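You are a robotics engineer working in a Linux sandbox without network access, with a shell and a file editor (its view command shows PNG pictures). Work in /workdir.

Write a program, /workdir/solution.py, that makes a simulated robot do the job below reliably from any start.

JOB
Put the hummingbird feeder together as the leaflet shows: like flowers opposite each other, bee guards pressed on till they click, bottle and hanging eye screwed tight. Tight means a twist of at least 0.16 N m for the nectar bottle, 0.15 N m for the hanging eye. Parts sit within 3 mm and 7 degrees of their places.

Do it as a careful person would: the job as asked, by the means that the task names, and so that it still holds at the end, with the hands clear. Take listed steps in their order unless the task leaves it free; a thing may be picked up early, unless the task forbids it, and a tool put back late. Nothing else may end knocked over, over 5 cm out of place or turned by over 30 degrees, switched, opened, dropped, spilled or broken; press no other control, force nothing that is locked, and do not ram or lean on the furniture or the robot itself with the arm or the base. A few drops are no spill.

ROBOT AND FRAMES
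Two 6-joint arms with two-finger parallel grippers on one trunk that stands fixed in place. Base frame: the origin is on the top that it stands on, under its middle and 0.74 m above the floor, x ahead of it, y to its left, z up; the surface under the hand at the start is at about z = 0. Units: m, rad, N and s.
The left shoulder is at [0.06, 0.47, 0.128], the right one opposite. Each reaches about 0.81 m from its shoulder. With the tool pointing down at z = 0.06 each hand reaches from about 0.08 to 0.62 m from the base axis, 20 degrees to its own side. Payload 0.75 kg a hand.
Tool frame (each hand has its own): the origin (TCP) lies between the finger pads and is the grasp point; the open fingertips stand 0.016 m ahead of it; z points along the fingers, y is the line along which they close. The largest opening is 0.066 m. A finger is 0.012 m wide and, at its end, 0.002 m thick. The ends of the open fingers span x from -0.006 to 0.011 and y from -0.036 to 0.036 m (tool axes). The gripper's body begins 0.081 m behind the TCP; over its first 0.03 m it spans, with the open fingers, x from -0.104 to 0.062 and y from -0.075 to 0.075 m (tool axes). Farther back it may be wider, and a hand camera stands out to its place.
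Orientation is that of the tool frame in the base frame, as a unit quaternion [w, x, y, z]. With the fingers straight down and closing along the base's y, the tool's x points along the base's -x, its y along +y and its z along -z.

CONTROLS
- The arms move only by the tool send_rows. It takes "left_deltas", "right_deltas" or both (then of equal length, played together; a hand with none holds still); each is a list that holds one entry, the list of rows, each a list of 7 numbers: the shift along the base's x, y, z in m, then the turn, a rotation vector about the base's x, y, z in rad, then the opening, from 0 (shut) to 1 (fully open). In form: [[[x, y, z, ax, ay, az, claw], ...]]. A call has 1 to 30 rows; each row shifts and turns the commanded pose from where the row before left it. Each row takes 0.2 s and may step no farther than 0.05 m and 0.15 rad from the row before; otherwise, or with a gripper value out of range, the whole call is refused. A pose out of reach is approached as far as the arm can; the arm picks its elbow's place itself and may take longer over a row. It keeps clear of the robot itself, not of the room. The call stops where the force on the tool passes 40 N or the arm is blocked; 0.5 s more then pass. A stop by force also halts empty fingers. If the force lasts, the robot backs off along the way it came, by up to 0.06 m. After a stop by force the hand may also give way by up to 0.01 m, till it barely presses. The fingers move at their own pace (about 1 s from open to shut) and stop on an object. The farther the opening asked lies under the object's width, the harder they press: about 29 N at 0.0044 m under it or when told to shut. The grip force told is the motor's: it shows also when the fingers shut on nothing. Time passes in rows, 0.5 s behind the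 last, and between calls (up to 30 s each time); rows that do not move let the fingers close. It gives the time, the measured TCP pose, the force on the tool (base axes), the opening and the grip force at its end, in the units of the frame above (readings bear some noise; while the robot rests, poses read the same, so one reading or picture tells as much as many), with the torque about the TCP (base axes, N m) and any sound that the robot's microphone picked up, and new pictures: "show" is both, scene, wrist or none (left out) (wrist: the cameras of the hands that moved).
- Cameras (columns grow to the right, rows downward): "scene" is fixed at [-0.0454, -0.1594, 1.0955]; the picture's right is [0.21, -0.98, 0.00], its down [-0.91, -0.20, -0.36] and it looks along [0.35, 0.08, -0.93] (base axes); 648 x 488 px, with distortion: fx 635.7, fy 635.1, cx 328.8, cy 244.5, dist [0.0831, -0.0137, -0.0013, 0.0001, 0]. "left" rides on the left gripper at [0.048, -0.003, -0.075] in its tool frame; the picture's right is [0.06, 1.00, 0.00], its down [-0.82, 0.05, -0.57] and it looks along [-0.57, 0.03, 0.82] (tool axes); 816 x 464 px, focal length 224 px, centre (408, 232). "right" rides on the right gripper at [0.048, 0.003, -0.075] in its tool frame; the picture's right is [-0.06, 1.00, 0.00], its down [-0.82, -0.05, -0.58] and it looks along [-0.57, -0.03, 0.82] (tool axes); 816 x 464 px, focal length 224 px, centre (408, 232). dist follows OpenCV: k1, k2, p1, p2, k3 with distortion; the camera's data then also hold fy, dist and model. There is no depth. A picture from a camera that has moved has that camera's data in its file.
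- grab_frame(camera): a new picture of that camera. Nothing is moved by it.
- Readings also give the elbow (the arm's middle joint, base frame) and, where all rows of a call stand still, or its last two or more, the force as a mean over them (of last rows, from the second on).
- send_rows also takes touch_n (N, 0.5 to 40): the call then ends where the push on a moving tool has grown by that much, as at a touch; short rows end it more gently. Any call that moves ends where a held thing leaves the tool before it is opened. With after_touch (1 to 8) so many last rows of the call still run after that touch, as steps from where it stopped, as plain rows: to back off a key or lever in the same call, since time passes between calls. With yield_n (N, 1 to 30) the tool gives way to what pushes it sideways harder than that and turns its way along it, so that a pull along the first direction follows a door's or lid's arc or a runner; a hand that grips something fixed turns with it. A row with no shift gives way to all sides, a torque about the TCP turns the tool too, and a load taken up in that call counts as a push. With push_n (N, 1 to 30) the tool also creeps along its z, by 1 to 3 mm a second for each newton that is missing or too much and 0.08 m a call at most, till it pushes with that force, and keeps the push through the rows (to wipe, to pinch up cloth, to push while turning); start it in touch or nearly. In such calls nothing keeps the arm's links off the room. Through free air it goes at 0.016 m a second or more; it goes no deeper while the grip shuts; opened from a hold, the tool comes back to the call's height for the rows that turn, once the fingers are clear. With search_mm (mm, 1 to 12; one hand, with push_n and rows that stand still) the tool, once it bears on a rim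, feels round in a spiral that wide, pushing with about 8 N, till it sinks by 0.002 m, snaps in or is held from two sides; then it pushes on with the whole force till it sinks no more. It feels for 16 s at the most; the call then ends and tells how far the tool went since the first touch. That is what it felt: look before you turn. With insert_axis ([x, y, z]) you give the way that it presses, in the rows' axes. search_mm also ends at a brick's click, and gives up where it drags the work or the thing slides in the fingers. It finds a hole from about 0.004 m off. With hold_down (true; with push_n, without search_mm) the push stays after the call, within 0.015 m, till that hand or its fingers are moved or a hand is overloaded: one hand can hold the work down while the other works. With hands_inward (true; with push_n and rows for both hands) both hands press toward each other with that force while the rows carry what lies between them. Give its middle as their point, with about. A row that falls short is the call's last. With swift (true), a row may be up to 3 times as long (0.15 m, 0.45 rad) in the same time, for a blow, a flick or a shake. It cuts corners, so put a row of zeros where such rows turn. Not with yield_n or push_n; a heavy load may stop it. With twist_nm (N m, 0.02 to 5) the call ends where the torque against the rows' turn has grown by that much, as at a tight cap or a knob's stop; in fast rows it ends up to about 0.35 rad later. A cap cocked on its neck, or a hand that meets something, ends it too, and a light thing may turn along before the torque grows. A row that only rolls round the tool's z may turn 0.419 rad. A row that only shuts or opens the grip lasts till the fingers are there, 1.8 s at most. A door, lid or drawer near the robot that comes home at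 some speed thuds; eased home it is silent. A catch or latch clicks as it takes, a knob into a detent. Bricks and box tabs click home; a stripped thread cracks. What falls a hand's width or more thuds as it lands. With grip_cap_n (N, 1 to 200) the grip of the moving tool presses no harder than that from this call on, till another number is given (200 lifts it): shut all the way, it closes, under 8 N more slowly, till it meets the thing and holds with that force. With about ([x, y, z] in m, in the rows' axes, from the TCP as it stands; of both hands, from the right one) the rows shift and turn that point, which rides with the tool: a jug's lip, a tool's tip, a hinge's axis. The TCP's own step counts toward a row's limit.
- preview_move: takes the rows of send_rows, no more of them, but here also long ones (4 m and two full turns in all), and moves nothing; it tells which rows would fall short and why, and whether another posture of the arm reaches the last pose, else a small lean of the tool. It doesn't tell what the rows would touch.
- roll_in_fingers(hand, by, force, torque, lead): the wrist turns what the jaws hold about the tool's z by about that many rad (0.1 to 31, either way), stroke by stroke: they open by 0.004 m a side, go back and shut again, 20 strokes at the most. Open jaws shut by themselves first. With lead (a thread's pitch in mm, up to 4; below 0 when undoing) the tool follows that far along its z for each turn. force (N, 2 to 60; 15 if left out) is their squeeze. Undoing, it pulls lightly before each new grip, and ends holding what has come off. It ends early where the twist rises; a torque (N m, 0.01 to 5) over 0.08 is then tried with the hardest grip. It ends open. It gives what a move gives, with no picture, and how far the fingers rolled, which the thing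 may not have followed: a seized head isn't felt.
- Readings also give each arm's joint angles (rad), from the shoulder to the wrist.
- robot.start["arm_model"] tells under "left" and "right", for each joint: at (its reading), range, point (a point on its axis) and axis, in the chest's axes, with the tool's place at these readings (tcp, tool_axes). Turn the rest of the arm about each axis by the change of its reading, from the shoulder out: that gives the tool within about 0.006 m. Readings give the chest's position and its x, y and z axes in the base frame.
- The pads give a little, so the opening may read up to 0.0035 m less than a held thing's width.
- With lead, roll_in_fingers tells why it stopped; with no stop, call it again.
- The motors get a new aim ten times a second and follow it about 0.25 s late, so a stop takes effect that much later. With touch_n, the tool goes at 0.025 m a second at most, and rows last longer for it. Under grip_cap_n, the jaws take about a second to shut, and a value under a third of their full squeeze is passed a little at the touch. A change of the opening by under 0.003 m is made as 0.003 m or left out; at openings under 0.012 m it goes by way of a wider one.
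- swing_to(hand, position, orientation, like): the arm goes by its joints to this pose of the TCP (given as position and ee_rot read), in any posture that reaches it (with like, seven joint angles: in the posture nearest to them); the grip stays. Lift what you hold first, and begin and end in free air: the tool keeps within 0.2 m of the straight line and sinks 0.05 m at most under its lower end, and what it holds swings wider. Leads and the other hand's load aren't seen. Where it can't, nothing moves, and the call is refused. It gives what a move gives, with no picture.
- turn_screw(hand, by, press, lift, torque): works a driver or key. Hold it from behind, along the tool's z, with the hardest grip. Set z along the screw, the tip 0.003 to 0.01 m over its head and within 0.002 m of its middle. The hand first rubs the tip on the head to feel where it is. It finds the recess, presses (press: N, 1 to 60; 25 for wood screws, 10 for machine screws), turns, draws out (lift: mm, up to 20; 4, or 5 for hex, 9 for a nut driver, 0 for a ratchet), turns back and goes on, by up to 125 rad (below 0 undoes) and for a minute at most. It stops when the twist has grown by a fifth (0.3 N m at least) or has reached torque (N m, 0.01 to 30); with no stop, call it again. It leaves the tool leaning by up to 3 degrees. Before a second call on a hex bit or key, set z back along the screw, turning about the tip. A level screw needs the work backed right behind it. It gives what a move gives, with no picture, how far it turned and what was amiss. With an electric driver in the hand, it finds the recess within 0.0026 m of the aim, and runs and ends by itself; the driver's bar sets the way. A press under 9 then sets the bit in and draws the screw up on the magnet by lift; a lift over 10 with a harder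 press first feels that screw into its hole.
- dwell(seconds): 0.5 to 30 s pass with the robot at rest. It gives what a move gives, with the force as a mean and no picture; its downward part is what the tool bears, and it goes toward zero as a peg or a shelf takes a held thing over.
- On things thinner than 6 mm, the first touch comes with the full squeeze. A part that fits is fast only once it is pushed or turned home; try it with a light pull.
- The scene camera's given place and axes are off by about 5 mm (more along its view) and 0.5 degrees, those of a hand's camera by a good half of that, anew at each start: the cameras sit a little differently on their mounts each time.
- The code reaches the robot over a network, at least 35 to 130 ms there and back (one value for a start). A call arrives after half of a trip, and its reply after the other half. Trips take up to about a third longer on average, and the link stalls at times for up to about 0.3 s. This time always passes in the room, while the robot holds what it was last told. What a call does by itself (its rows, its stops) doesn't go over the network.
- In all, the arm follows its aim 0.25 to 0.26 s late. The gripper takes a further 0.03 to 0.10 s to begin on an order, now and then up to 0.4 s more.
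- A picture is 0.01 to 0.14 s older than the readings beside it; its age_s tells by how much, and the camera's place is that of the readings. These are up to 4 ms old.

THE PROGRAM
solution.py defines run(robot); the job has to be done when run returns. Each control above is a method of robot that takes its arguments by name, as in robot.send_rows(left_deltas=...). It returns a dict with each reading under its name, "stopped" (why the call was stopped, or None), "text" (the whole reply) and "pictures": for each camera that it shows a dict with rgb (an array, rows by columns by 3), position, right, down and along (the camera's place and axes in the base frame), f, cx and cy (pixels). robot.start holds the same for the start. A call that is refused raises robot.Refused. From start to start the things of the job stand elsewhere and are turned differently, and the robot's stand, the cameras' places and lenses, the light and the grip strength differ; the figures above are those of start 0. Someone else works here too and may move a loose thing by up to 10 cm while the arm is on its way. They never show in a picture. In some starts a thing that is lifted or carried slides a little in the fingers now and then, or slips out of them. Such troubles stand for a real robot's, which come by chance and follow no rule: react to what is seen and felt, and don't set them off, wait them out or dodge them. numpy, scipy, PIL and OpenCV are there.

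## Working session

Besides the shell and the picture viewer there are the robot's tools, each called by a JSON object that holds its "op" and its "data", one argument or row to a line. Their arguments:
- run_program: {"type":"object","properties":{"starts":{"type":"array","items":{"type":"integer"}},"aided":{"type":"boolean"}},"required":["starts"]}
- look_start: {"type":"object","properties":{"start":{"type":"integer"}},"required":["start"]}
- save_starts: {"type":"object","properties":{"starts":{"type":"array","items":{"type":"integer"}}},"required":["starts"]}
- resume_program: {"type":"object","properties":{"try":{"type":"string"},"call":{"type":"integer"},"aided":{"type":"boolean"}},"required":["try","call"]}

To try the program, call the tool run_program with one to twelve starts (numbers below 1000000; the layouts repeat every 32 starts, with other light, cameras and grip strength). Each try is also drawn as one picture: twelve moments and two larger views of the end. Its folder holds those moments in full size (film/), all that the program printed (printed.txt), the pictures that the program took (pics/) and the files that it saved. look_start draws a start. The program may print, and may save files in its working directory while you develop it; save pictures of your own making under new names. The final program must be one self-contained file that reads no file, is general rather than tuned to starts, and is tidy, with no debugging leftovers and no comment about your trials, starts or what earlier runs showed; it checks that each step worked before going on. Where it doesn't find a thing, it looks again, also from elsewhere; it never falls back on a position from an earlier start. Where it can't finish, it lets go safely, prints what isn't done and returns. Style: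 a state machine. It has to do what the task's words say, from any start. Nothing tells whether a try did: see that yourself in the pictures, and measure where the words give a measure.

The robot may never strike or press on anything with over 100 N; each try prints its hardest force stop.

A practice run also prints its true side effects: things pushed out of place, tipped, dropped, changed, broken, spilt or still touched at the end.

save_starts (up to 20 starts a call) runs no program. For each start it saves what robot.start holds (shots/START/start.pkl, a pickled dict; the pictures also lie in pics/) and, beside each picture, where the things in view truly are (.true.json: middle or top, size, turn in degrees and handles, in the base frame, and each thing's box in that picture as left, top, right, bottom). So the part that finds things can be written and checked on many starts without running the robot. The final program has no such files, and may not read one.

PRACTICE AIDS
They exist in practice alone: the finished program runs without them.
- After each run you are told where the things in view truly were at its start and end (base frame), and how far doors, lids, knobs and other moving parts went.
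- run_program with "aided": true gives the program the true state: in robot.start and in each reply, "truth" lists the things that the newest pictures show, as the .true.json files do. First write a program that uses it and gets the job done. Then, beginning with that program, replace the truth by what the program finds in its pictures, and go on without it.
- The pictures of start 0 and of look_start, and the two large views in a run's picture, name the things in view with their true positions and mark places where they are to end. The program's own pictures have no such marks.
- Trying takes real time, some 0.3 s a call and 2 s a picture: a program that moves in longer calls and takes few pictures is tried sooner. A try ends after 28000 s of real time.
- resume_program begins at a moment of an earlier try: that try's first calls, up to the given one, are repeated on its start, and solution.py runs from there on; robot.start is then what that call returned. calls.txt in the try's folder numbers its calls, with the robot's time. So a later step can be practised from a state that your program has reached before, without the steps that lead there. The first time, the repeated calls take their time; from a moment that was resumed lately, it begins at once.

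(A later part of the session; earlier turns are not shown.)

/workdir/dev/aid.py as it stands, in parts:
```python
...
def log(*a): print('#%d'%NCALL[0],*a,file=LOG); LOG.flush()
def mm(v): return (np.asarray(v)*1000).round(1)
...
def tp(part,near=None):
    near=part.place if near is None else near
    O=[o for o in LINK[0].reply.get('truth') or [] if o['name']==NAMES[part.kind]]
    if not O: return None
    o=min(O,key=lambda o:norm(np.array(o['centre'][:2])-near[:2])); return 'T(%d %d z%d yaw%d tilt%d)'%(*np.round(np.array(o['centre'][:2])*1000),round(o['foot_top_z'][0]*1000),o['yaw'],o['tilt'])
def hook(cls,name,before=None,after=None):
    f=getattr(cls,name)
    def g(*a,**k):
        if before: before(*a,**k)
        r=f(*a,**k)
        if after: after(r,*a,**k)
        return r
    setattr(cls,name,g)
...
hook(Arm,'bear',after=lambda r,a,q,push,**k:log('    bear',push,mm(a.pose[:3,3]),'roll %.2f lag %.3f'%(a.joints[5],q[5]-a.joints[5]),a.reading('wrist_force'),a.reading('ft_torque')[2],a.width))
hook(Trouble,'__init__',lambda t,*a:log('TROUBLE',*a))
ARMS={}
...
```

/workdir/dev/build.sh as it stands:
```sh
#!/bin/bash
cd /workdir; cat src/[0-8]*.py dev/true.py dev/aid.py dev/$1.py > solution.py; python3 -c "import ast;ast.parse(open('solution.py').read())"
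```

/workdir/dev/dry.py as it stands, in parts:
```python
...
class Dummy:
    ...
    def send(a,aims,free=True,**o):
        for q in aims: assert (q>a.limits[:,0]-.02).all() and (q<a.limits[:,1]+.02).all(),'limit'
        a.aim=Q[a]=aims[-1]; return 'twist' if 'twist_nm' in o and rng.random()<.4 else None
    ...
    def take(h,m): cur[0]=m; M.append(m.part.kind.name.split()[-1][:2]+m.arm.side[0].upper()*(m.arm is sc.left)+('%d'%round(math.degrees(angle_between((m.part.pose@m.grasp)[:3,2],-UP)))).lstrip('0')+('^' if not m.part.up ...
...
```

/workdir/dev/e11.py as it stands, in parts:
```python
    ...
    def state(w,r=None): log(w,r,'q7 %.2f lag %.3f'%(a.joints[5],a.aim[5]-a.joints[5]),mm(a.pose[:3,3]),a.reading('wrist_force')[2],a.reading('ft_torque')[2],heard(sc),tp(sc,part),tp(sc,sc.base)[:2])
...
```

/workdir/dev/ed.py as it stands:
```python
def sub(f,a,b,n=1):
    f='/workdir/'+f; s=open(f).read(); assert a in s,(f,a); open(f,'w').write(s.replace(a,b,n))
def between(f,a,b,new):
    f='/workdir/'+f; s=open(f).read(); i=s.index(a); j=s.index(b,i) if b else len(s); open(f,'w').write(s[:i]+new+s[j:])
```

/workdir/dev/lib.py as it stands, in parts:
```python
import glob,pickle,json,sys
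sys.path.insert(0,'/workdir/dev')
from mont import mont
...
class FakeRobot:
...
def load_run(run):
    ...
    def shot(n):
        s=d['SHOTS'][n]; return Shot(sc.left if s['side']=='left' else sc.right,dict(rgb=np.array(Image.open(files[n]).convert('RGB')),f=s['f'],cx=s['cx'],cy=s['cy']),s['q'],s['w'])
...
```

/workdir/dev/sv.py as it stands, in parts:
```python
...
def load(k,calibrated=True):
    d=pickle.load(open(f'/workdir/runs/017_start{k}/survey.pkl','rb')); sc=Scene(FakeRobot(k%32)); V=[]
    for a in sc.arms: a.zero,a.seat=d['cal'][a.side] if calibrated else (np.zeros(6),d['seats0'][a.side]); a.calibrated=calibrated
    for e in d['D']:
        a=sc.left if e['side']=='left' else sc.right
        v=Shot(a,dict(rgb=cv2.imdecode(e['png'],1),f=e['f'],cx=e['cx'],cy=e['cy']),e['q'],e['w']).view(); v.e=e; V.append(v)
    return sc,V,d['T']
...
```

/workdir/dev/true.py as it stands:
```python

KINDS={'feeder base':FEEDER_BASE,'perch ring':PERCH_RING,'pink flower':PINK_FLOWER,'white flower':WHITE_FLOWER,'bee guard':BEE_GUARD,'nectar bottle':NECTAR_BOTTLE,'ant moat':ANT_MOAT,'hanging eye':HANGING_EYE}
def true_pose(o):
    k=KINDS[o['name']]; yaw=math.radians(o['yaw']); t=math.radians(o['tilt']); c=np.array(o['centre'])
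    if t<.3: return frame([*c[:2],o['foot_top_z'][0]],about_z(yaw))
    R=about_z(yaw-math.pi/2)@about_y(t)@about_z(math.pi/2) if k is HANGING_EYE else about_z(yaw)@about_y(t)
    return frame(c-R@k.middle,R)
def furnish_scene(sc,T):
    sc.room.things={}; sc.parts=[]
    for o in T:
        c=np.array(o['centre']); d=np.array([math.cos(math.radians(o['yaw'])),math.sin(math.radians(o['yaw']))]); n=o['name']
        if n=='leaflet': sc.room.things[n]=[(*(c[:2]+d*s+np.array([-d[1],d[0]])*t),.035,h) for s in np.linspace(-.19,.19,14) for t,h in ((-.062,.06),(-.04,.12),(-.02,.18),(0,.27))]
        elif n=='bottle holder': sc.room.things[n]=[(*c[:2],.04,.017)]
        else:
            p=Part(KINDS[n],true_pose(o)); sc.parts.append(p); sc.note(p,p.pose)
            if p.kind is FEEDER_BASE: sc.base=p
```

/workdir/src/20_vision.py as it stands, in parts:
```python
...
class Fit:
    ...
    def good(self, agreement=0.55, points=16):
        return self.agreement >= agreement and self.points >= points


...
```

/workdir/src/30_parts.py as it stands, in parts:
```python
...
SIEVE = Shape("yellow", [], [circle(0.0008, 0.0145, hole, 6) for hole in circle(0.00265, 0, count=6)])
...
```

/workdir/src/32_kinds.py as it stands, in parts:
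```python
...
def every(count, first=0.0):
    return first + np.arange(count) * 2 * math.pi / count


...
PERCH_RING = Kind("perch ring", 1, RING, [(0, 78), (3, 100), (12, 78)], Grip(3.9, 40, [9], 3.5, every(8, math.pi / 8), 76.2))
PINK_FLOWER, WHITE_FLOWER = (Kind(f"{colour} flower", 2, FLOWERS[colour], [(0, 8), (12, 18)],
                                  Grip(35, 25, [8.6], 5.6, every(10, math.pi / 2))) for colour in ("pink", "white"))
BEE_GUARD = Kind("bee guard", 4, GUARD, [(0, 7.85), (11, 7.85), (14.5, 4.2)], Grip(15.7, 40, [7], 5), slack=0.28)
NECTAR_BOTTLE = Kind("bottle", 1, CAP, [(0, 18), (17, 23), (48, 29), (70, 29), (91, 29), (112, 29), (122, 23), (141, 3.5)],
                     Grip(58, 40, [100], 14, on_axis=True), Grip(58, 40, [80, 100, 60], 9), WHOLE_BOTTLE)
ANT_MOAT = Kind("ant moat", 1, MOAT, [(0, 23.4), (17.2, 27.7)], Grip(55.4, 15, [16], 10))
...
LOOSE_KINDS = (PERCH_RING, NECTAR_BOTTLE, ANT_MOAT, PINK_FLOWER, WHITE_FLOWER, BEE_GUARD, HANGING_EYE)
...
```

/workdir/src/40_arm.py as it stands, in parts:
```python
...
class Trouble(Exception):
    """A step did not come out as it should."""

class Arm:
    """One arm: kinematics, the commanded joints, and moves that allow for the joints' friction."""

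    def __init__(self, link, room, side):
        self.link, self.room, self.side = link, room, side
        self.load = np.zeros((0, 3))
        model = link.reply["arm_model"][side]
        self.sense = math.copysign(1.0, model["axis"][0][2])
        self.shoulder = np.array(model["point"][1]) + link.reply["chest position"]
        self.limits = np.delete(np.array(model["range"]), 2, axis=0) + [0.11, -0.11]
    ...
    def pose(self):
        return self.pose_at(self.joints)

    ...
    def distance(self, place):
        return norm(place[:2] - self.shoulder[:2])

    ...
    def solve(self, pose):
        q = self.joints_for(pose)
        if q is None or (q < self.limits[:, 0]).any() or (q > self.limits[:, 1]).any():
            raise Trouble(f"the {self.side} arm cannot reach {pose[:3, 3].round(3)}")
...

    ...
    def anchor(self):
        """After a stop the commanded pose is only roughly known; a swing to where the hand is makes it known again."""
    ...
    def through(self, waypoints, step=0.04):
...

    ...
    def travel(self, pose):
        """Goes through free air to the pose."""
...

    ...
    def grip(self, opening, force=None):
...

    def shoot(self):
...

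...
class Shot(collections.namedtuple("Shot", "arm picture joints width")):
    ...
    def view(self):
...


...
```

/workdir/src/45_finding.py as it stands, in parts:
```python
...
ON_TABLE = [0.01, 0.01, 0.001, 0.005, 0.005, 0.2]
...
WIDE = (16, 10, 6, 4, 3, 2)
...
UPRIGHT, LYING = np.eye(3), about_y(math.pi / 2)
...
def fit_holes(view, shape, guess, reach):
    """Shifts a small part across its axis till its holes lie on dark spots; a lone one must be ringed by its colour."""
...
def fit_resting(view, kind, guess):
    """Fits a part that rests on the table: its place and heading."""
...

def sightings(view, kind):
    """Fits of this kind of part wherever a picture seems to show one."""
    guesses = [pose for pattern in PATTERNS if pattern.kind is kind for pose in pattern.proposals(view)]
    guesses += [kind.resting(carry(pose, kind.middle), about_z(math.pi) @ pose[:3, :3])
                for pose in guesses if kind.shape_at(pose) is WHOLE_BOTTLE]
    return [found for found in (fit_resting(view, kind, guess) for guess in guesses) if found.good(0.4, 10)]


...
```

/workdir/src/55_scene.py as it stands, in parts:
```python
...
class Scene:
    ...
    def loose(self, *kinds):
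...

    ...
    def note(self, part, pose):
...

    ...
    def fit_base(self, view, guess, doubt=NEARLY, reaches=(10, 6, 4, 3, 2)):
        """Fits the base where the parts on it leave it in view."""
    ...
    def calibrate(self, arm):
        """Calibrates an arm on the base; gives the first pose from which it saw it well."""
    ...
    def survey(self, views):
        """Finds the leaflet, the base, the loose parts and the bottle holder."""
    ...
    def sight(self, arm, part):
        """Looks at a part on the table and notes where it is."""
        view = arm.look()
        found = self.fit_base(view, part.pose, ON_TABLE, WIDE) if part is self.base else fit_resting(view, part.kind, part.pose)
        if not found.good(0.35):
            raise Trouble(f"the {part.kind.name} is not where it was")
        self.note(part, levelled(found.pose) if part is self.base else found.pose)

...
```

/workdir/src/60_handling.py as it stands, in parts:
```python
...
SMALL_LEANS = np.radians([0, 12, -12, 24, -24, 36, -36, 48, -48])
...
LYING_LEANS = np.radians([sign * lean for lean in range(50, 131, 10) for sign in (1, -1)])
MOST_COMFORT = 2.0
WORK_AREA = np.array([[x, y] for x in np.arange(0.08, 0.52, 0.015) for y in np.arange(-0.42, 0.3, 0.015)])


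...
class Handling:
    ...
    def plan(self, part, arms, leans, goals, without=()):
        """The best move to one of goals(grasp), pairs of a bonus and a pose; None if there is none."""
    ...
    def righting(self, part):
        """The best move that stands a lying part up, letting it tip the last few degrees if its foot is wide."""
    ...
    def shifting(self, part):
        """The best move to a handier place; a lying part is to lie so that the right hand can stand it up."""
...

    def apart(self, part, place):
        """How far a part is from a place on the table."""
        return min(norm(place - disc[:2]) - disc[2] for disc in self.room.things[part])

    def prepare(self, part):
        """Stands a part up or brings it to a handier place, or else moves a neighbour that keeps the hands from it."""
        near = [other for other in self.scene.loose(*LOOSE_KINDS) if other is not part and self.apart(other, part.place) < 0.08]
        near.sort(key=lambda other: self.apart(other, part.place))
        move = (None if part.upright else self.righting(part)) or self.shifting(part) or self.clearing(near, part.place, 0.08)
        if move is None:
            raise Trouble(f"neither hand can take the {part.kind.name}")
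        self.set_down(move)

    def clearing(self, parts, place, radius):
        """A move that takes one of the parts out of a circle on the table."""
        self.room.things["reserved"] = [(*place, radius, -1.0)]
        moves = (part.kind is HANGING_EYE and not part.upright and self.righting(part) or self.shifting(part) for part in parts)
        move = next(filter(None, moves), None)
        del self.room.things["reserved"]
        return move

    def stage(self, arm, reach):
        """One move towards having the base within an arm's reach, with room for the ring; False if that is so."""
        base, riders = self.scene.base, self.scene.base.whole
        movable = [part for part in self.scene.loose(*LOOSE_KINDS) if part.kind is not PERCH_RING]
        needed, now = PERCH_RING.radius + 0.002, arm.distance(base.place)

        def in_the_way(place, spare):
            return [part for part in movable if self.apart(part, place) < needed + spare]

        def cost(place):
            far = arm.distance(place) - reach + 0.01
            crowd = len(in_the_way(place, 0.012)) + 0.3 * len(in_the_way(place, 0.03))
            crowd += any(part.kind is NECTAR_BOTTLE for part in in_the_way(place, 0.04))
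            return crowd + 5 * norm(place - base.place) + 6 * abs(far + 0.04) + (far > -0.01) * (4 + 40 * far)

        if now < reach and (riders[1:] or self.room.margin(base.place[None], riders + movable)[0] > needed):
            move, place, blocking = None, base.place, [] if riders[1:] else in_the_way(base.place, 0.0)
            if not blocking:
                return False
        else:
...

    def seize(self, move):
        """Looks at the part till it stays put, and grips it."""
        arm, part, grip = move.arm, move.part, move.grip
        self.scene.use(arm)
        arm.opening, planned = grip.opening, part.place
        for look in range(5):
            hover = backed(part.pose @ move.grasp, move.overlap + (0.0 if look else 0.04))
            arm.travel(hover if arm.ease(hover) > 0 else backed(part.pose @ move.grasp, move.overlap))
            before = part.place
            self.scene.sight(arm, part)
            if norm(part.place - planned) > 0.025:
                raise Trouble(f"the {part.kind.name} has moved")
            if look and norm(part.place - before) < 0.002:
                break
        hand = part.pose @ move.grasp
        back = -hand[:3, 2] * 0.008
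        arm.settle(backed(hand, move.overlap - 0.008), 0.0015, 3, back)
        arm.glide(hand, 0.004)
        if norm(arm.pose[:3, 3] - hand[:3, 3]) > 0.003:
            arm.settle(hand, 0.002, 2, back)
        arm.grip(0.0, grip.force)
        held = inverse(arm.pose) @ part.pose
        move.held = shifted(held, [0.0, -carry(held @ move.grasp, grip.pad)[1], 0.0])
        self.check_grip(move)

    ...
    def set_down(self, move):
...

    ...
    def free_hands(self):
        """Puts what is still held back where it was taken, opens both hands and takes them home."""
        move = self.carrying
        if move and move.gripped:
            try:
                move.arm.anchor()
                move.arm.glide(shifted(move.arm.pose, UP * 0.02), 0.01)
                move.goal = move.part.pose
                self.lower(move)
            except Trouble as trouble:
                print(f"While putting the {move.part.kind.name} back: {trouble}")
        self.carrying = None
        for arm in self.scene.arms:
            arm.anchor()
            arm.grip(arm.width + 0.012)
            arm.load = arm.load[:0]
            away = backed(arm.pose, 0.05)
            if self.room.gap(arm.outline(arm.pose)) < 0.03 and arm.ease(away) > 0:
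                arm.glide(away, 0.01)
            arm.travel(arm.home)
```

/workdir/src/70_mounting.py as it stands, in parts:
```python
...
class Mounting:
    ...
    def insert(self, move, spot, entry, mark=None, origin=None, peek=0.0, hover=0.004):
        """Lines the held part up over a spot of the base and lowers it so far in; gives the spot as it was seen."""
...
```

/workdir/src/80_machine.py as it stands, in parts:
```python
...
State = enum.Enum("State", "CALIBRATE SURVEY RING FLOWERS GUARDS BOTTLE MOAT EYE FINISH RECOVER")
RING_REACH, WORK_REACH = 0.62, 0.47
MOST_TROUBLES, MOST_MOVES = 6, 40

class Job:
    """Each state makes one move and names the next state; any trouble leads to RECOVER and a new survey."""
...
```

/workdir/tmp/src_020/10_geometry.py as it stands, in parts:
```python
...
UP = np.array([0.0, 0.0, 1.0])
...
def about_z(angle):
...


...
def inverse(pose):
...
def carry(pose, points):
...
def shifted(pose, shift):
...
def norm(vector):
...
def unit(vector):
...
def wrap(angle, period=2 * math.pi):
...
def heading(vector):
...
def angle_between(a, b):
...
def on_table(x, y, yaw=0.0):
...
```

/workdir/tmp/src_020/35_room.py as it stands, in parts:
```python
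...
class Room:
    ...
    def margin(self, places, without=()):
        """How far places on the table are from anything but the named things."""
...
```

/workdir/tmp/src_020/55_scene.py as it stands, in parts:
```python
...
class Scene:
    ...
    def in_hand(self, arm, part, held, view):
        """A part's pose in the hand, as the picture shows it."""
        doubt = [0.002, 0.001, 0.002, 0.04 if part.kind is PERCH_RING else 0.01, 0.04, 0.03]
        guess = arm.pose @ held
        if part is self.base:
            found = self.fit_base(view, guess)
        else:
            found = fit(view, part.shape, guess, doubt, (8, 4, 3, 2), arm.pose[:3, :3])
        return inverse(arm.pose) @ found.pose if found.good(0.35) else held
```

```bash
cd /workdir; cat > tmp/p.py <<'EOF'
import sys; sys.path.insert(0,'/workdir/dev')
from ed import *
between('src/60_handling.py','    def apart(','    def seize(','''    def apart(self, part, place):
        """How far a part is from a place on the table."""
        return min(norm(place - disc[:2]) - disc[2] for piece in part.whole for disc in self.room.things[piece])

    def in_the_way(self, parts, place, spare):
        return [part for part in parts if self.apart(part, place) < FOOTPRINT + spare]

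    def relocation(self, arm, reach, movable=()):
        """The best move of the base towards an arm's reach; movable parts may be in the way at the goal."""
        def cost(place):
            far = arm.distance(place) - reach + 0.01
            crowd = len(self.in_the_way(movable, place, 0.012)) + 0.3 * len(self.in_the_way(movable, place, 0.03))
            crowd += any(part.kind is NECTAR_BOTTLE for part in self.in_the_way(movable, place, 0.04))
            return crowd + 5 * norm(place - base.place) + 6 * abs(far + 0.04) + (far > -0.01) * (4 + 40 * far)

        base = self.scene.base
        farthest = max(reach, arm.distance(base.place) - 0.03)
        spots = [(-cost(place), place) for place, free in zip(WORK_AREA, self.room.margin(WORK_AREA, [*base.whole, *movable]))
                 if free > FOOTPRINT + 0.01 and norm(place) > 0.18 and 0.3 < arm.distance(place) < farthest]
        goals = [(bonus - 0.2 * abs(wrap(spin)), on_table(*place, heading(base.pose[:3, 0]) + spin))
                 for bonus, place in spots for spin in every(12)]
        return self.plan(base, self.scene.arms, SMALL_LEANS, lambda grasp: goals, movable)

    def clearing(self, parts, place, radius):
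        """A move that takes one of the parts out of a circle on the table."""
        def removal(part):
            if part is self.scene.base:
                return self.relocation(self.scene.right, WORK_REACH)
            return part.kind.slack and not part.upright and self.righting(part) or self.shifting(part)

        self.room.things["reserved"] = [(*place, radius, -1.0)]
        move = next(filter(None, map(removal, parts)), None)
        del self.room.things["reserved"]
        return move

    def prepare(self, part):
        """Stands a part up or brings it to a handier place, or else moves a neighbour that keeps the hands from it."""
        others = sorted(self.scene.loose(*LOOSE_KINDS), key=lambda other: self.apart(other, part.place)) + [self.scene.base]
        near = [other for other in others if other is not part and self.apart(other, part.place) < 0.08]
        move = (None if part.upright else self.righting(part)) or self.shifting(part) or self.clearing(near, part.place, 0.08)
        if move is None:
            raise Trouble(f"neither hand can take the {part.kind.name}")
        self.set_down(move)

    def stage(self, arm, reach):
        """One move towards having the base within an arm's reach, with room for the ring; False if that is so."""
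        base = self.scene.base
        movable = [part for part in self.scene.loose(*LOOSE_KINDS) if part.kind is not PERCH_RING]
        while True:
            free = base.riders or self.room.margin(base.place[None], base.whole + movable)[0] > FOOTPRINT
            if free and arm.distance(base.place) < reach:
                move, place, blocking = None, base.place, [] if base.riders else self.in_the_way(movable, base.place, 0.0)
                if not blocking:
                    return False
            else:
                move = self.relocation(arm, reach, movable)
                if move is None:
                    raise Trouble("there is no place for the base")
                place, blocking = move.goal[:2, 3], self.in_the_way(movable, move.goal[:2, 3], 0.012)
            move = self.clearing(blocking, place, FOOTPRINT) if blocking else move
            if move:
                self.set_down(move)
                return True
            movable = [part for part in movable if part not in blocking]

''')
sub('src/60_handling.py','MOST_COMFORT = 2.0\n','MOST_COMFORT = 2.0\nRING_REACH, WORK_REACH, FOOTPRINT = 0.62, 0.47, PERCH_RING.radius + 0.002\n')
sub('src/80_machine.py','RING_REACH, WORK_REACH = 0.62, 0.47\n','')
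sub('src/60_handling.py','''        arm.opening, planned = grip.opening, part.place
''','''        arm.opening, planned, axis = grip.opening, part.place, part.pose[:3, 2]
''')
sub('src/60_handling.py','''            if norm(part.place - planned) > 0.025:
                raise Trouble(f"the {part.kind.name} has moved")
''','''            if norm(part.place - planned) > 0.025 or angle_between(part.pose[:3, 2], axis) > 0.4:
                raise Surprise
''')
sub('src/40_arm.py','''class Arm:
''','''class Surprise(Exception):
    """A part has been seen to lie otherwise than a move was planned for."""


class Arm:
''')
sub('src/80_machine.py','''            except Trouble as trouble:
                print(f"{state.name}: {trouble}")
''','''            except Surprise:
                continue
            except Trouble as trouble:
                print(f"{state.name}: {trouble}")
''')
sub('src/45_finding.py','def sightings(','''def fit_guard(view, guess):
    """From afar a guard that lies looks like one that stands; close by, the holes in its top tell them apart."""
    def resting(axes):
        return fit_resting(view, BEE_GUARD, BEE_GUARD.resting(carry(guess, BEE_GUARD.middle), axes))

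    standing = resting(guess[:3, :3] if guess[2, 2] > 0.9 else UPRIGHT)
    if fit_holes(view, SIEVE, standing.pose, 0.002).good(0.6):
        return standing
    return max([standing] + [resting(about_z(yaw) @ LYING) for yaw in every(12)], key=lambda found: found.agreement)


def sightings(''')
sub('src/55_scene.py','''        found = self.fit_base(view, part.pose, ON_TABLE, WIDE) if part is self.base else fit_resting(view, part.kind, part.pose)
''','''        if part is self.base:
            found = self.fit_base(view, part.pose, ON_TABLE, WIDE)
        else:
            found = fit_guard(view, part.pose) if part.kind is BEE_GUARD else fit_resting(view, part.kind, part.pose)
''')
sub('dev/aid.py',"hook(Trouble,","hook(Surprise,'__init__',lambda t,*a:log('SURPRISE'))\nhook(Trouble,")
EOF
python3 tmp/p.py; cd dev; export OMP_NUM_THREADS=1; python3 dry.py [1] [0,26] 0;  python3 dry.py [4] [11] 0; cat > gh4.py <<'EOF'
from lib import *
for r in sorted(glob.glob('/workdir/runs/022_*')):
    run=r.split('/')[-1]; sc,d,shot=load_run(run); out=[]
    for f in d['FITS']:
        n=f[0]
        if f[1]!='yellow' or f[2][2,3]>.002 or d['SHOTS'][n]['w']<.018: continue
        v=shot(n).view(); s=fit_resting(v,BEE_GUARD,f[2]); h=fit_holes(v,SIEVE,s.pose,.002)
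        l=max(fit_resting(v,BEE_GUARD,BEE_GUARD.resting(f[2][:3,3],about_z(y)@LYING)).agreement for y in every(12))
        out.append('z%d %.2f h%.2f l%.2f'%(v.camera[2,3]*1000,s.agreement,h.agreement,l))
    print(run,' | '.join(out[:8]))
EOF
python3 gh4.py
```

```text
0 1 17 6s baL> riL ba> fl12 flL12> bo45^ eyL39^
26 1 17 6s baL> riL bo30> ba12> bo45^ ey39^
moves 17.0 17
11 4 17 7s ba> riL fl12 flL> bo30^ ey26> ey44^
moves 17.0 17
022_start32 z155 1.00 h1.00 l0.83 | z114 1.00 h1.00 l0.78 | z157 1.00 h1.00 l0.83 | z115 1.00 h1.00 l0.80 | z151 1.00 h1.00 l0.83 | z114 0.98 h1.00 l0.76 | z153 1.00 h1.00 l0.83 | z115 0.98 h1.00 l0.78
022_start45 z159 0.88 h1.00 l0.80 | z117 1.00 h1.00 l0.76 | z159 0.97 h1.00 l0.86 | z116 1.00 h1.00 l0.78 | z157 0.94 h1.00 l0.83 | z118 1.00 h1.00 l0.78 | z154 1.00 h1.00 l0.86 | z116 1.00 h1.00 l0.78
022_start49 z156 0.94 h1.00 l0.83 | z115 0.98 h1.00 l0.79 | z155 1.00 h1.00 l0.83 | z119 1.00 h1.00 l0.76 | z154 1.00 h1.00 l0.83 | z117 0.93 h1.00 l0.78 | z156 1.00 h1.00 l0.83 | z114 0.91 h1.00 l0.79
022_start60 z162 0.94 h1.00 l0.82 | z116 0.95 h1.00 l0.78 | z159 1.00 h1.00 l0.85 | z117 0.98 h1.00 l0.78 | z159 1.00 h1.00 l0.86 | z118 1.00 h1.00 l0.80 | z156 0.94 h1.00 l0.83 | z118 1.00 h1.00 l0.82
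022_start67 z161 0.91 h0.64 l0.77 | z121 1.00 h0.94 l0.75 | z158 0.94 h0.83 l0.74 | z118 1.00 h1.00 l0.76 | z160 0.82 h0.78 l0.77 | z118 0.98 h1.00 l0.75 | z161 0.91 h0.78 l0.76 | z122 0.90 h1.00 l0.77
022_start74 z159 1.00 h0.94 l0.82 | z120 1.00 h1.00 l0.82 | z151 1.00 h1.00 l0.83 | z121 1.00 h1.00 l0.84 | z160 1.00 h1.00 l0.85 | z116 1.00 h1.00 l0.77 | z154 0.97 h1.00 l0.86 | z118 1.00 h1.00 l0.75
```

```bash
cd /workdir; cat > dev/e14.py <<'EOF'

def EXPERIMENT(robot):
    job=Job(robot); sc,h=job.scene,job.handling; job.visits[State.SURVEY]+=1
    job.calibrate(); job.survey(); _row=Arm.row
    for part in sc.loose(BEE_GUARD)+sc.loose(PINK_FLOWER)+sc.loose(ANT_MOAT):
        try:
            m=h.shifting(part)
            if m is None: continue
            h.take(m); a=m.arm; end=shifted(m.goal@inverse(m.held),UP*.10); d=unit((m.goal[:3,3]-part.pose[:3,3])*[1,1,0])
            a.travel(shifted(end,-d*.1)); aims=a.through([a.solve(shifted(end,d*.06))],.03); n=[0]
            def row(s,p,q):
                n[0]+=1
                if n[0]>2: s.opening=m.grip.opening
                return _row(s,p,q)
            Arm.row=row; a.send(aims); Arm.row=_row; h.carrying=None; a.load=a.load[:0]; sc.note(part,m.goal); a.anchor()
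            a.travel(end); a.shoot(); log('DROPPED',part.kind.name,mm(part.place),tp(part))
        except (Trouble,Surprise) as t: Arm.row=_row; log('skip',t); h.free_hands()
    job.calibrate=lambda:State.RECOVER
    job.run()
EOF
bash dev/build.sh e14
```

```text
(no output)
```

{"op": "run_program", "data": {
  "starts": [32,49,37,42],
  "aided": true
}}

```text
start 32: the program ran to its end; ended at 1780 s after 1115 calls; force stops 0; side effects: none; picture: runs/023_start32/film.png
truly, at the start (base frame, m): feeder base middle [0.303, -0.023, 0.028], turned 95.0 degrees; perch ring middle [0.296, 0.344, 0.006], turned -104.0 degrees; white flower middle [0.1, -0.079, 0.006], turned -7.0 degrees; pink flower middle [0.45, 0.114, 0.006], turned -123.0 degrees; white flower middle [0.344, -0.413, 0.006], turned 137.0 degrees; pink flower middle [0.477, -0.026, 0.006], turned 4.0 degrees; ant moat middle [0.531, -0.397, 0.009], turned -66.0 degrees; bee guard middle [0.414, -0.079, 0.007], turned 69.0 degrees; bee guard middle [0.495, -0.284, 0.007], turned 37.0 degrees; bee guard middle [0.334, -0.278, 0.007], turned 136.0 degrees; bee guard middle [0.338, -0.324, 0.007], turned -41.0 degrees; nectar bottle middle [0.192, -0.298, 0.029], turned 150.0 degrees; hanging eye middle [0.362, 0.102, 0.008], turned -105.0 degrees; bottle holder middle [0.435, -0.19, 0.009], turned -90.0 degrees; leaflet middle [0.629, 0.007, 0.133], turned -89.0 degrees
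truly, at the end (base frame, m): 
GUARDS: neither hand can take the bee guard
GUARDS: the bee guard does not go in
GUARDS: the bee guard does not go in
GUARDS: the bee guard does not go in
GUARDS: the bee guard does not go in
GUARDS: the bee guard does not go in
GUARDS: the bee guard does not go in
Not done: bottle, ant moat, bee guard, hanging eye.

start 49: the program ran to its end; ended at 75 s after 45 calls; force stops 0; side effects: none; picture: runs/023_start49/film.png
truly, at the start (base frame, m): feeder base middle [0.175, 0.037, 0.028], turned 147.0 degrees; perch ring middle [0.281, 0.362, 0.006], turned 34.0 degrees; white flower middle [0.217, -0.107, 0.006], turned -178.0 degrees; pink flower middle [0.325, -0.008, 0.006], turned 159.0 degrees; white flower middle [0.336, -0.114, 0.006], turned 108.0 degrees; pink flower middle [0.347, -0.257, 0.006], turned 49.0 degrees; ant moat middle [0.132, -0.167, 0.009], turned 155.0 degrees; bee guard middle [0.262, -0.422, 0.007], turned -1.0 degrees; bee guard middle [0.282, -0.188, 0.007], turned 8.0 degrees; bee guard middle [0.313, -0.415, 0.007], turned 47.0 degrees; bee guard middle [0.383, -0.108, 0.007], turned -171.0 degrees; nectar bottle middle [0.468, -0.341, 0.029], turned -67.0 degrees; hanging eye middle [0.406, 0.022, 0.008], turned -4.0 degrees; leaflet middle [0.608, 0.038, 0.133], turned -87.0 degrees; bottle holder middle [0.435, -0.19, 0.009], turned -90.0 degrees
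truly, at the end (base frame, m): feeder base middle [0.175, 0.037, 0.028], turned 147.0 degrees; perch ring middle [0.281, 0.362, 0.006], turned 34.0 degrees; white flower middle [0.217, -0.107, 0.006], turned -178.0 degrees; pink flower middle [0.325, -0.008, 0.006], turned 159.0 degrees; white flower middle [0.336, -0.114, 0.006], turned 108.0 degrees; pink flower middle [0.347, -0.257, 0.006], turned 49.0 degrees; ant moat middle [0.132, -0.167, 0.009], turned 155.0 degrees; bee guard middle [0.262, -0.422, 0.007], turned -1.0 degrees; bee guard middle [0.282, -0.188, 0.007], turned 8.0 degrees; bee guard middle [0.313, -0.415, 0.007], turned 47.0 degrees; bee guard middle [0.383, -0.108, 0.007], turned -171.0 degrees; nectar bottle middle [0.468, -0.341, 0.029], turned -67.0 degrees; hanging eye middle [0.406, 0.022, 0.008], turned -4.0 degrees; bottle holder middle [0.435, -0.19, 0.009], turned -90.0 degrees; leaflet middle [0.608, 0.038, 0.133], turned -87.0 degrees
CRASH

start 37: the program ran to its end; ended at 1454 s after 948 calls; force stops 1, the hardest at 41 N; side effects: none; picture: runs/023_start37/film.png
truly, at the start (base frame, m): feeder base middle [0.312, 0.07, 0.028], turned -89.0 degrees; perch ring middle [0.36, 0.307, 0.006], turned -23.0 degrees; pink flower middle [0.146, -0.084, 0.006], turned 121.0 degrees; white flower middle [0.409, -0.053, 0.006], turned 84.0 degrees; pink flower middle [0.199, -0.196, 0.006], turned -92.0 degrees; ant moat middle [0.391, -0.383, 0.009], turned 145.0 degrees; bee guard middle [0.252, -0.035, 0.007], turned -17.0 degrees; bee guard middle [0.383, -0.287, 0.007], turned -37.0 degrees; bee guard middle [0.513, -0.224, 0.007], turned -16.0 degrees; bee guard middle [0.325, -0.04, 0.007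], turned 34.0 degrees; nectar bottle middle [0.277, -0.1, 0.029], turned -180.0 degrees; hanging eye middle [0.45, 0.047, 0.008], turned 139.0 degrees; bottle holder middle [0.435, -0.14, 0.009], turned -90.0 degrees; leaflet middle [0.631, 0.031, 0.133], turned -89.0 degrees
truly, at the end (base frame, m): feeder base middle [0.506, -0.397, 0.028], turned -102.0 degrees; perch ring middle [0.505, -0.397, 0.018], turned 168.0 degrees; white flower middle [0.536, -0.442, 0.04], turned -70.0 degrees; pink flower middle [0.552, -0.368, 0.04], turned 14.0 degrees; white flower middle [0.478, -0.352, 0.04], turned 29.0 degrees; pink flower middle [0.463, -0.426, 0.04], turned -27.0 degrees; ant moat middle [0.215, -0.239, 0.009], turned 140.0 degrees; bee guard middle [0.177, -0.121, 0.008], turned -140.0 degrees; bee guard middle [0.393, -0.34, 0.007], turned 62.0 degrees; bee guard middle [0.321, -0.232, 0.007], turned 156.0 degrees; bee guard middle [0.343, -0.143, 0.007], turned 30.0 degrees; nectar bottle middle [0.277, -0.094, 0.029], turned 93.0 degrees; bottle holder middle [0.435, -0.14, 0.009], turned -90.0 degrees
GUARDS: the bee guard does not go in
GUARDS: the bee guard does not go in
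GUARDS: the bee guard has slipped in the fingers
GUARDS: the bee guard does not go in
GUARDS: the bee guard does not go in
GUARDS: the bee guard does not go in
GUARDS: the bee guard has slipped in the fingers
Not done: bottle, ant moat, bee guard, hanging eye.

start 42: the program ran to its end; ended at 829 s after 515 calls; force stops 0; side effects: none; picture: runs/023_start42/film.png
truly, at the start (base frame, m): feeder base middle [0.327, 0.033, 0.028], turned -85.0 degrees; perch ring middle [0.294, 0.301, 0.006], turned -5.0 degrees; white flower middle [0.127, -0.115, 0.006], turned -28.0 degrees; pink flower middle [0.479, 0.01, 0.006], turned 76.0 degrees; white flower middle [0.148, -0.248, 0.006], turned 57.0 degrees; pink flower middle [0.215, -0.101, 0.006], turned 85.0 degrees; ant moat middle [0.575, -0.279, 0.009], turned -132.0 degrees; bee guard middle [0.23, -0.188, 0.007], turned -160.0 degrees; bee guard middle [0.291, -0.202, 0.007], turned 29.0 degrees; bee guard middle [0.353, -0.16, 0.007], turned 118.0 degrees; bee guard middle [0.3, -0.288, 0.007], turned -113.0 degrees; nectar bottle middle [0.18, 0.01, 0.029], turned -90.0 degrees; hanging eye middle [0.47, 0.335, 0.008], turned 161.0 degrees; bottle holder middle [0.435, -0.19, 0.009], turned -90.0 degrees; leaflet middle [0.623, 0.082, 0.133], turned -88.0 degrees
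truly, at the end (base frame, m): feeder base middle [0.394, -0.407, 0.028], turned -84.0 degrees; perch ring middle [0.394, -0.405, 0.018], turned -129.0 degrees; white flower middle [0.127, -0.115, 0.006], turned -28.0 degrees; pink flower middle [0.428, -0.365, 0.04], turned 32.0 degrees; white flower middle [0.436, -0.441, 0.04], turned -54.0 degrees; pink flower middle [0.199, -0.147, 0.006], turned -130.0 degrees; ant moat middle [0.536, -0.317, 0.009], turned -103.0 degrees; bee guard middle [0.243, 0.047, 0.008], turned -22.0 degrees; bee guard middle [0.264, -0.242, 0.007], turned -119.0 degrees; nectar bottle middle [0.18, 0.01, 0.029], turned -90.0 degrees; hanging eye middle [0.47, 0.335, 0.008], turned 161.0 degrees; bottle holder middle [0.435, -0.19, 0.009], turned -90.0 degrees
FLOWERS: the pink flower does not sit on its place
FLOWERS: the pink flower still does not sit on its place
FLOWERS: the pink flower still does not sit on its place
FLOWERS: the pink flower still does not sit on its place
FLOWERS: the pink flower still does not sit on its place
FLOWERS: the pink flower still does not sit on its place
FLOWERS: the pink flower still does not sit on its place
Not done: bottle, ant moat, pink flower, white flower, bee guard, hanging eye.
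```

```bash
cd /workdir; tail -12 runs/023_start49/log.txt | cut -c1-200; for s in 32 37 42; do echo == $s; grep "DROPPED\|TROUBLE\|SURPRISE\|skip\|survey\|TAKE" runs/023_start$s/log.txt | cut -c1-190 | head -42; done
```

```text
    self.scene.calibrate_both()
    ~~~~~~~~~~~~~~~~~~~~~~~~~^^
  File "solution.py", line 2027, in g
    r=f(*a,**k)
  File "solution.py", line 1274, in calibrate_both
    posts[arm], places[arm] = self.calibrate(arm), self.base.pose
                              ~~~~~~~~~~~~~~^^^^^
  File "solution.py", line 1266, in calibrate
    raise Trouble(f"the {arm.side} arm's pictures of the base do not agree")
<run_path>.Trouble: the left arm's pictures of the base do not agree

#45 end 6.35307223
== 32
#65 survey bas(300 -24) per(295 343) bot(186 -297 lying) ant(522 -402) pin(449 112) pin(474 -31) whi(336 -416) whi(98 -77) bee(327 -279) bee(330 -326) bee(411 -83) bee(489 -288) han(361 100 
#65 TAKE bee guard right score 4.8 [ 327.4 -279.8] -> [ 305. -180.   -0.] tilts 0 0
#80 DROPPED bee guard [ 305. -180.] T(388 -186 z-4 yaw96 tilt133)
#80 TAKE bee guard right score 4.7 [ 330.6 -326.2] -> [ 215. -150.   -0.] tilts 0 0
#94 DROPPED bee guard [ 215. -150.] None
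#94 TAKE bee guard right score 4.4 [411.  -83.7] -> [ 335. -255.   -0.] tilts 0 0
#109 DROPPED bee guard [ 335. -255.] None
#109 TAKE bee guard right score 4.5 [ 489.9 -288.6] -> [ 440. -315.   -0.] tilts 0 0
#122 DROPPED bee guard [ 440. -315.] None
#122 TAKE pink flower left score 3.8 [449.1 112.8] -> [140.  15.  -0.] tilts 0 0
#141 DROPPED pink flower [140.  15.] None
#141 TAKE pink flower right score 3.3 [474.8 -31.3] -> [  80. -180.   -0.] tilts 12 12
#156 DROPPED pink flower [  80. -180.] None
#156 TAKE ant moat right score 4.4 [ 523.  -402.7] -> [ 485. -405.   -0.] tilts 0 0
#170 DROPPED ant moat [ 485. -405.] None
#199 survey bas(300 -25) per(295 342) bot(186 -297 lying) ant(547 -392) pin(114 -157) pin(120 -17) whi(335 -415) whi(97 -77) bee(384 -190) bee(278 -106) bee(384 -224) bee(401 -520) han(361 1
#199 TAKE bee guard right score 3.7 [ 278.3 -106.6] -> [ 275. -195.   -0.] tilts 12 12
#203 SURPRISE
#203 TAKE hanging eye left score 3.3 [361.1 100. ] -> [ 197.8 -132.4    1.8] tilts 54 42
#221 TAKE base right score 3.3 [300.2 -25.2] -> [365. -15.   0.] tilts 0 0
#238 TAKE perch ring left score 4.0 [296. 343.] -> [365.3 -14.1  29.5] tilts 0 0
#263 TAKE ant moat right score 4.5 [ 547.8 -392.3] -> [ 275. -210.   -0.] tilts 0 0
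#280 TAKE base right score 1.8 [364.4 -13. ] -> [ 470. -345.    0.] tilts 12 12
#298 TAKE white flower right score 4.8 [ 335.6 -415.8] -> [ 504.  -304.7   55. ] tilts 0 0
#320 TAKE pink flower right score 4.8 [ 114.  -157.4] -> [ 509.1 -377.6   55. ] tilts 0 0
#343 TAKE white flower right score 4.8 [ 98.  -77.5] -> [ 435.2 -384.2   55. ] tilts 0 0
#367 TAKE pink flower right score 4.8 [120.9 -17.6] -> [ 427.9 -310.2   55. ] tilts 0 0
#390 TAKE bee guard right score 4.8 [ 401.8 -520.4] -> [ 427.8 -309.1   55. ] tilts 0 0
#392 SURPRISE
#392 TAKE bee guard right score 3.9 [ 405.4 -517. ] -> [ 320.3 -421.5    1.6] tilts 40 38
#407 TAKE bee guard right score 4.8 [ 320.7 -421.8] -> [ 501.2 -303.8   55. ] tilts 0 0
#441 TAKE bee guard right score 4.3 [ 384.9 -224.3] -> [ 507.3 -377.5   55. ] tilts 0 0
#443 SURPRISE
#443 TAKE bee guard right score 2.4 [ 382.2 -223.5] -> [ 320.3 -287.     2.2] tilts 25 49
#445 SURPRISE
#445 TAKE bee guard right score 6.0 [ 383.3 -223.2] -> [ 322.8 -291.7    7.8] tilts 10 10
#447 SURPRISE
#447 TAKE bee guard right score 2.7 [ 382.1 -223.9] -> [ 305.8 -406.3    1.6] tilts 40 38
#449 SURPRISE
#449 TAKE base right score 3.7 [ 467.7 -343.7] -> [ 485. -390.    0.] tilts 0 0
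#467 TROUBLE neither hand can take the bee guard
#497 survey bas(485 -390) bot(186 -298 lying) ant(273 -208) bee(277 -106) bee(383 -223) bee(384 -190) han(192 -128)
== 37
#65 survey bas(312 68) per(360 306) bot(279 -100 lying) ant(390 -384) pin(199 -197) pin(147 -87) whi(408 -56) whi(163 49) bee(325 -41) bee(252 -36) bee(381 -289) bee(512 -223) han(451 45 lyi
#65 TAKE bee guard right score 4.5 [325.2 -41.3] -> [ 335. -195.   -0.] tilts 0 0
#79 DROPPED bee guard [ 335. -195.] T(343 -143 z0 yaw30 tilt0)
#79 TAKE bee guard right score 4.4 [252.7 -36.6] -> [  95. -165.   -0.] tilts 0 0
#93 DROPPED bee guard [  95. -165.] T(177 -121 z-3 yaw-140 tilt88)
#93 TAKE bee guard right score 4.5 [ 381.9 -289.1] -> [ 395. -255.   -0.] tilts 0 0
#106 DROPPED bee guard [ 395. -255.] T(389 -349 z-1 yaw58 tilt173)
#106 TAKE bee guard right score 4.2 [ 512.8 -223.4] -> [ 305. -270.   -0.] tilts 0 0
#119 DROPPED bee guard [ 305. -270.] None
#119 TAKE pink flower right score 4.6 [ 199.  -197.3] -> [ 230. -210.   -0.] tilts 0 0
#133 DROPPED pink flower [ 230. -210.] None
#133 TAKE pink flower right score 4.8 [147.1 -87.5] -> [140. -45.  -0.] tilts 0 0
#146 DROPPED pink flower [140. -45.] None
#146 TAKE ant moat right score 4.3 [ 390.2 -384.8] -> [ 440. -345.   -0.] tilts 0 0
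#155 TROUBLE the right arm was stopped: stopped in row 8 (right hand): the force on the tool passed its limit at 41 N (the readings are from after the stop); the commanded pose is now the me
#155 skip the right arm was stopped: stopped in row 8 (right hand): the force on the tool passed its limit at 41 N (the readings are from after the stop); the commanded pose is now the measu
#190 survey bas(312 67) per(362 306) bot(275 -95 lying) ant(390 -388) pin(281 -150) pin(148 -82) whi(407 -56) whi(163 49) bee(342 -145) bee(176 -122) bee(387 -347) bee(319 -241) han(451 45 l
#190 TAKE perch ring left score 4.0 [362.4 306.9] -> [312.6  67.3  29.5] tilts 0 0
#211 TAKE ant moat right score 4.4 [ 390.3 -388.5] -> [ 215. -240.   -0.] tilts 0 0
#228 TAKE base right score 0.3 [312.6  68.9] -> [ 485. -420.    0.] tilts 12 12
#245 TAKE pink flower right score 3.8 [ 281.3 -150.7] -> [ 449.1 -456.2   55. ] tilts 12 12
#266 TAKE pink flower right score 4.8 [148.9 -82.4] -> [ 520.6 -382.4   55. ] tilts 0 0
#288 TAKE white flower right score 4.6 [163.2  49.5] -> [ 523.5 -455.4   55. ] tilts 0 0
#313 TAKE white flower right score 4.5 [407.7 -56.4] -> [ 448.3 -383.9   55. ] tilts 0 0
#333 TAKE bee guard right score 4.8 [ 319.1 -241.1] -> [ 519.4 -378.8   55. ] tilts 0 0
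#388 TROUBLE the bee guard does not go in
#425 survey bas(487 -413) bot(280 -94 lying) ant(214 -240) bee(343 -145) bee(387 -347) bee(176 -122) bee(314 -236) han(453 45 lying)
#425 TAKE bee guard right score 4.8 [ 314.1 -236.2] -> [ 531.2 -384.8   55. ] tilts 0 0
#488 TROUBLE the bee guard does not go in
#525 survey bas(487 -411) bot(276 -93 lying) ant(214 -240) bee(343 -145) bee(387 -347) bee(175 -120) bee(313 -235) han(452 45 lying)
#525 TAKE bee guard right score 4.8 [ 313.3 -235.1] -> [ 449.3 -376.1   55. ] tilts 0 0
#572 TROUBLE the bee guard has slipped in the fingers
#608 survey bas(492 -410) bot(278 -94 lying) ant(214 -240) bee(175 -121) bee(342 -145) bee(387 -346) bee(318 -233) han(451 45 lying)
#608 TAKE bee guard right score 4.8 [ 387.4 -346.8] -> [ 530.9 -375.3   55. ] tilts 0 0
#661 TROUBLE the bee guard does not go in
#697 survey bas(497 -406) bot(278 -93 lying) ant(214 -240) bee(343 -145) bee(175 -120) bee(387 -349) bee(321 -235) han(450 44 lying)
#697 TAKE bee guard right score 4.8 [ 387.1 -349. ] -> [ 537.8 -373.1   55. ] tilts 0 0
#758 TROUBLE the bee guard does not go in
#794 survey bas(500 -402) bot(279 -95 lying) ant(214 -241) bee(343 -145) bee(176 -120) bee(318 -232) bee(386 -344) han(451 45 lying)
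#794 TAKE bee guard right score 4.8 [ 386.9 -344.1] -> [ 541.1 -370.2   55. ] tilts 0 0
#847 TROUBLE the bee guard does not go in
#883 survey bas(504 -401) bot(279 -95 lying) ant(215 -240) bee(343 -145) bee(386 -342) bee(176 -120) bee(324 -233) han(451 45 lying)
== 42
#65 survey bas(331 33) per(295 300) bot(184 5 lying) ant(581 -279) pin(218 -101) pin(484 12) whi(130 -113) whi(151 -247) bee(356 -160) bee(296 -201) bee(234 -185) bee(306 -288) han(469 336 l
#65 TAKE bee guard right score 4.9 [ 356.9 -160.9] -> [ 320. -120.   -0.] tilts 0 0
#80 DROPPED bee guard [ 320. -120.] T(291 -202 z0 yaw29 tilt0)
#80 TAKE bee guard right score 4.4 [ 296.9 -201.2] -> [ 395. -300.   -0.] tilts 0 0
#93 DROPPED bee guard [ 395. -300.] T(395 -226 z-3 yaw7 tilt88)
#93 TAKE bee guard right score 4.7 [ 234.1 -186. ] -> [ 305. -195.   -0.] tilts 0 0
#106 DROPPED bee guard [ 305. -195.] T(300 -288 z0 yaw-113 tilt0)
#106 TAKE bee guard right score 4.6 [ 306.3 -288.4] -> [ 230. -210.   -0.] tilts 0 0
#120 DROPPED bee guard [ 230. -210.] T(264 -242 z0 yaw-119 tilt0)
#120 TAKE pink flower right score 4.5 [ 218.9 -101.7] -> [ 245. -135.   -0.] tilts 0 0
#134 DROPPED pink flower [ 245. -135.] T(199 -147 z0 yaw-130 tilt180)
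#134 TAKE pink flower right score 2.9 [484.2  12.3] -> [ 305. -285.   -0.] tilts 24 24
#148 DROPPED pink flower [ 305. -285.] T(333 -251 z0 yaw132 tilt0)
#148 TAKE ant moat right score 3.9 [ 581.  -279.3] -> [ 485. -345.   -0.] tilts 0 0
#163 DROPPED ant moat [ 485. -345.] T(536 -317 z0 yaw-103 tilt0)
#192 survey bas(330 32) per(295 300) bot(185 8 lying) ant(541 -316) pin(204 -144) pin(339 -251) whi(130 -113) whi(151 -247) bee(398 -223) bee(248 48) bee(269 -241) bee(476 -30) han(468 337 l
#192 TAKE base left score 3.3 [330.8  32.7] -> [380.  75.   0.] tilts 0 0
#212 TAKE perch ring left score 4.0 [295.6 300.8] -> [380.2  76.2  29.5] tilts 0 0
#234 TAKE base right score -0.1 [380.4  75.2] -> [ 395. -405.    0.] tilts 24 24
#255 TAKE white flower right score 4.6 [ 151.3 -247.5] -> [ 437.8 -439.9   55. ] tilts 0 0
#279 TAKE pink flower right score 4.8 [ 339.4 -251. ] -> [ 431.  -366.7   55. ] tilts 0 0
#301 TROUBLE the pink flower does not sit on its place
#330 survey bas(397 -406) bot(183 11 lying) ant(540 -316) pin(204 -145) whi(130 -113) bee(248 47) bee(399 -223) bee(269 -241) bee(475 -31) han(468 336 lying)
#336 TROUBLE the pink flower still does not sit on its place
#365 survey bas(396 -406) bot(184 11 lying) ant(541 -318) pin(204 -144) whi(131 -113) bee(249 47) bee(398 -223) bee(474 -31) bee(269 -241) han(469 335 lying)
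#371 TROUBLE the pink flower still does not sit on its place
#400 survey bas(397 -405) bot(184 6 lying) ant(540 -317) pin(204 -145) whi(131 -113) bee(401 -225) bee(247 47) bee(268 -241) bee(477 -30) han(469 337 lying)
#406 TROUBLE the pink flower still does not sit on its place
#435 survey bas(396 -406) bot(184 11 lying) ant(541 -315) pin(204 -145) whi(131 -113) bee(398 -223) bee(248 47) bee(476 -29) bee(269 -241) han(470 335 lying)
#441 TROUBLE the pink flower still does not sit on its place
#470 survey bas(397 -405) bot(184 12 lying) ant(540 -315) pin(204 -144) whi(131 -112) bee(247 44) bee(398 -227) bee(269 -241) bee(475 -29) han(469 336 lying)
#476 TROUBLE the pink flower still does not sit on its place
#505 survey bas(397 -407) bot(184 5 lying) ant(540 -316) pin(204 -144) whi(131 -113) bee(248 45) bee(399 -223) bee(268 -242) bee(475 -30) han(469 337 lying)
#511 TROUBLE the pink flower still does not sit on its place
```

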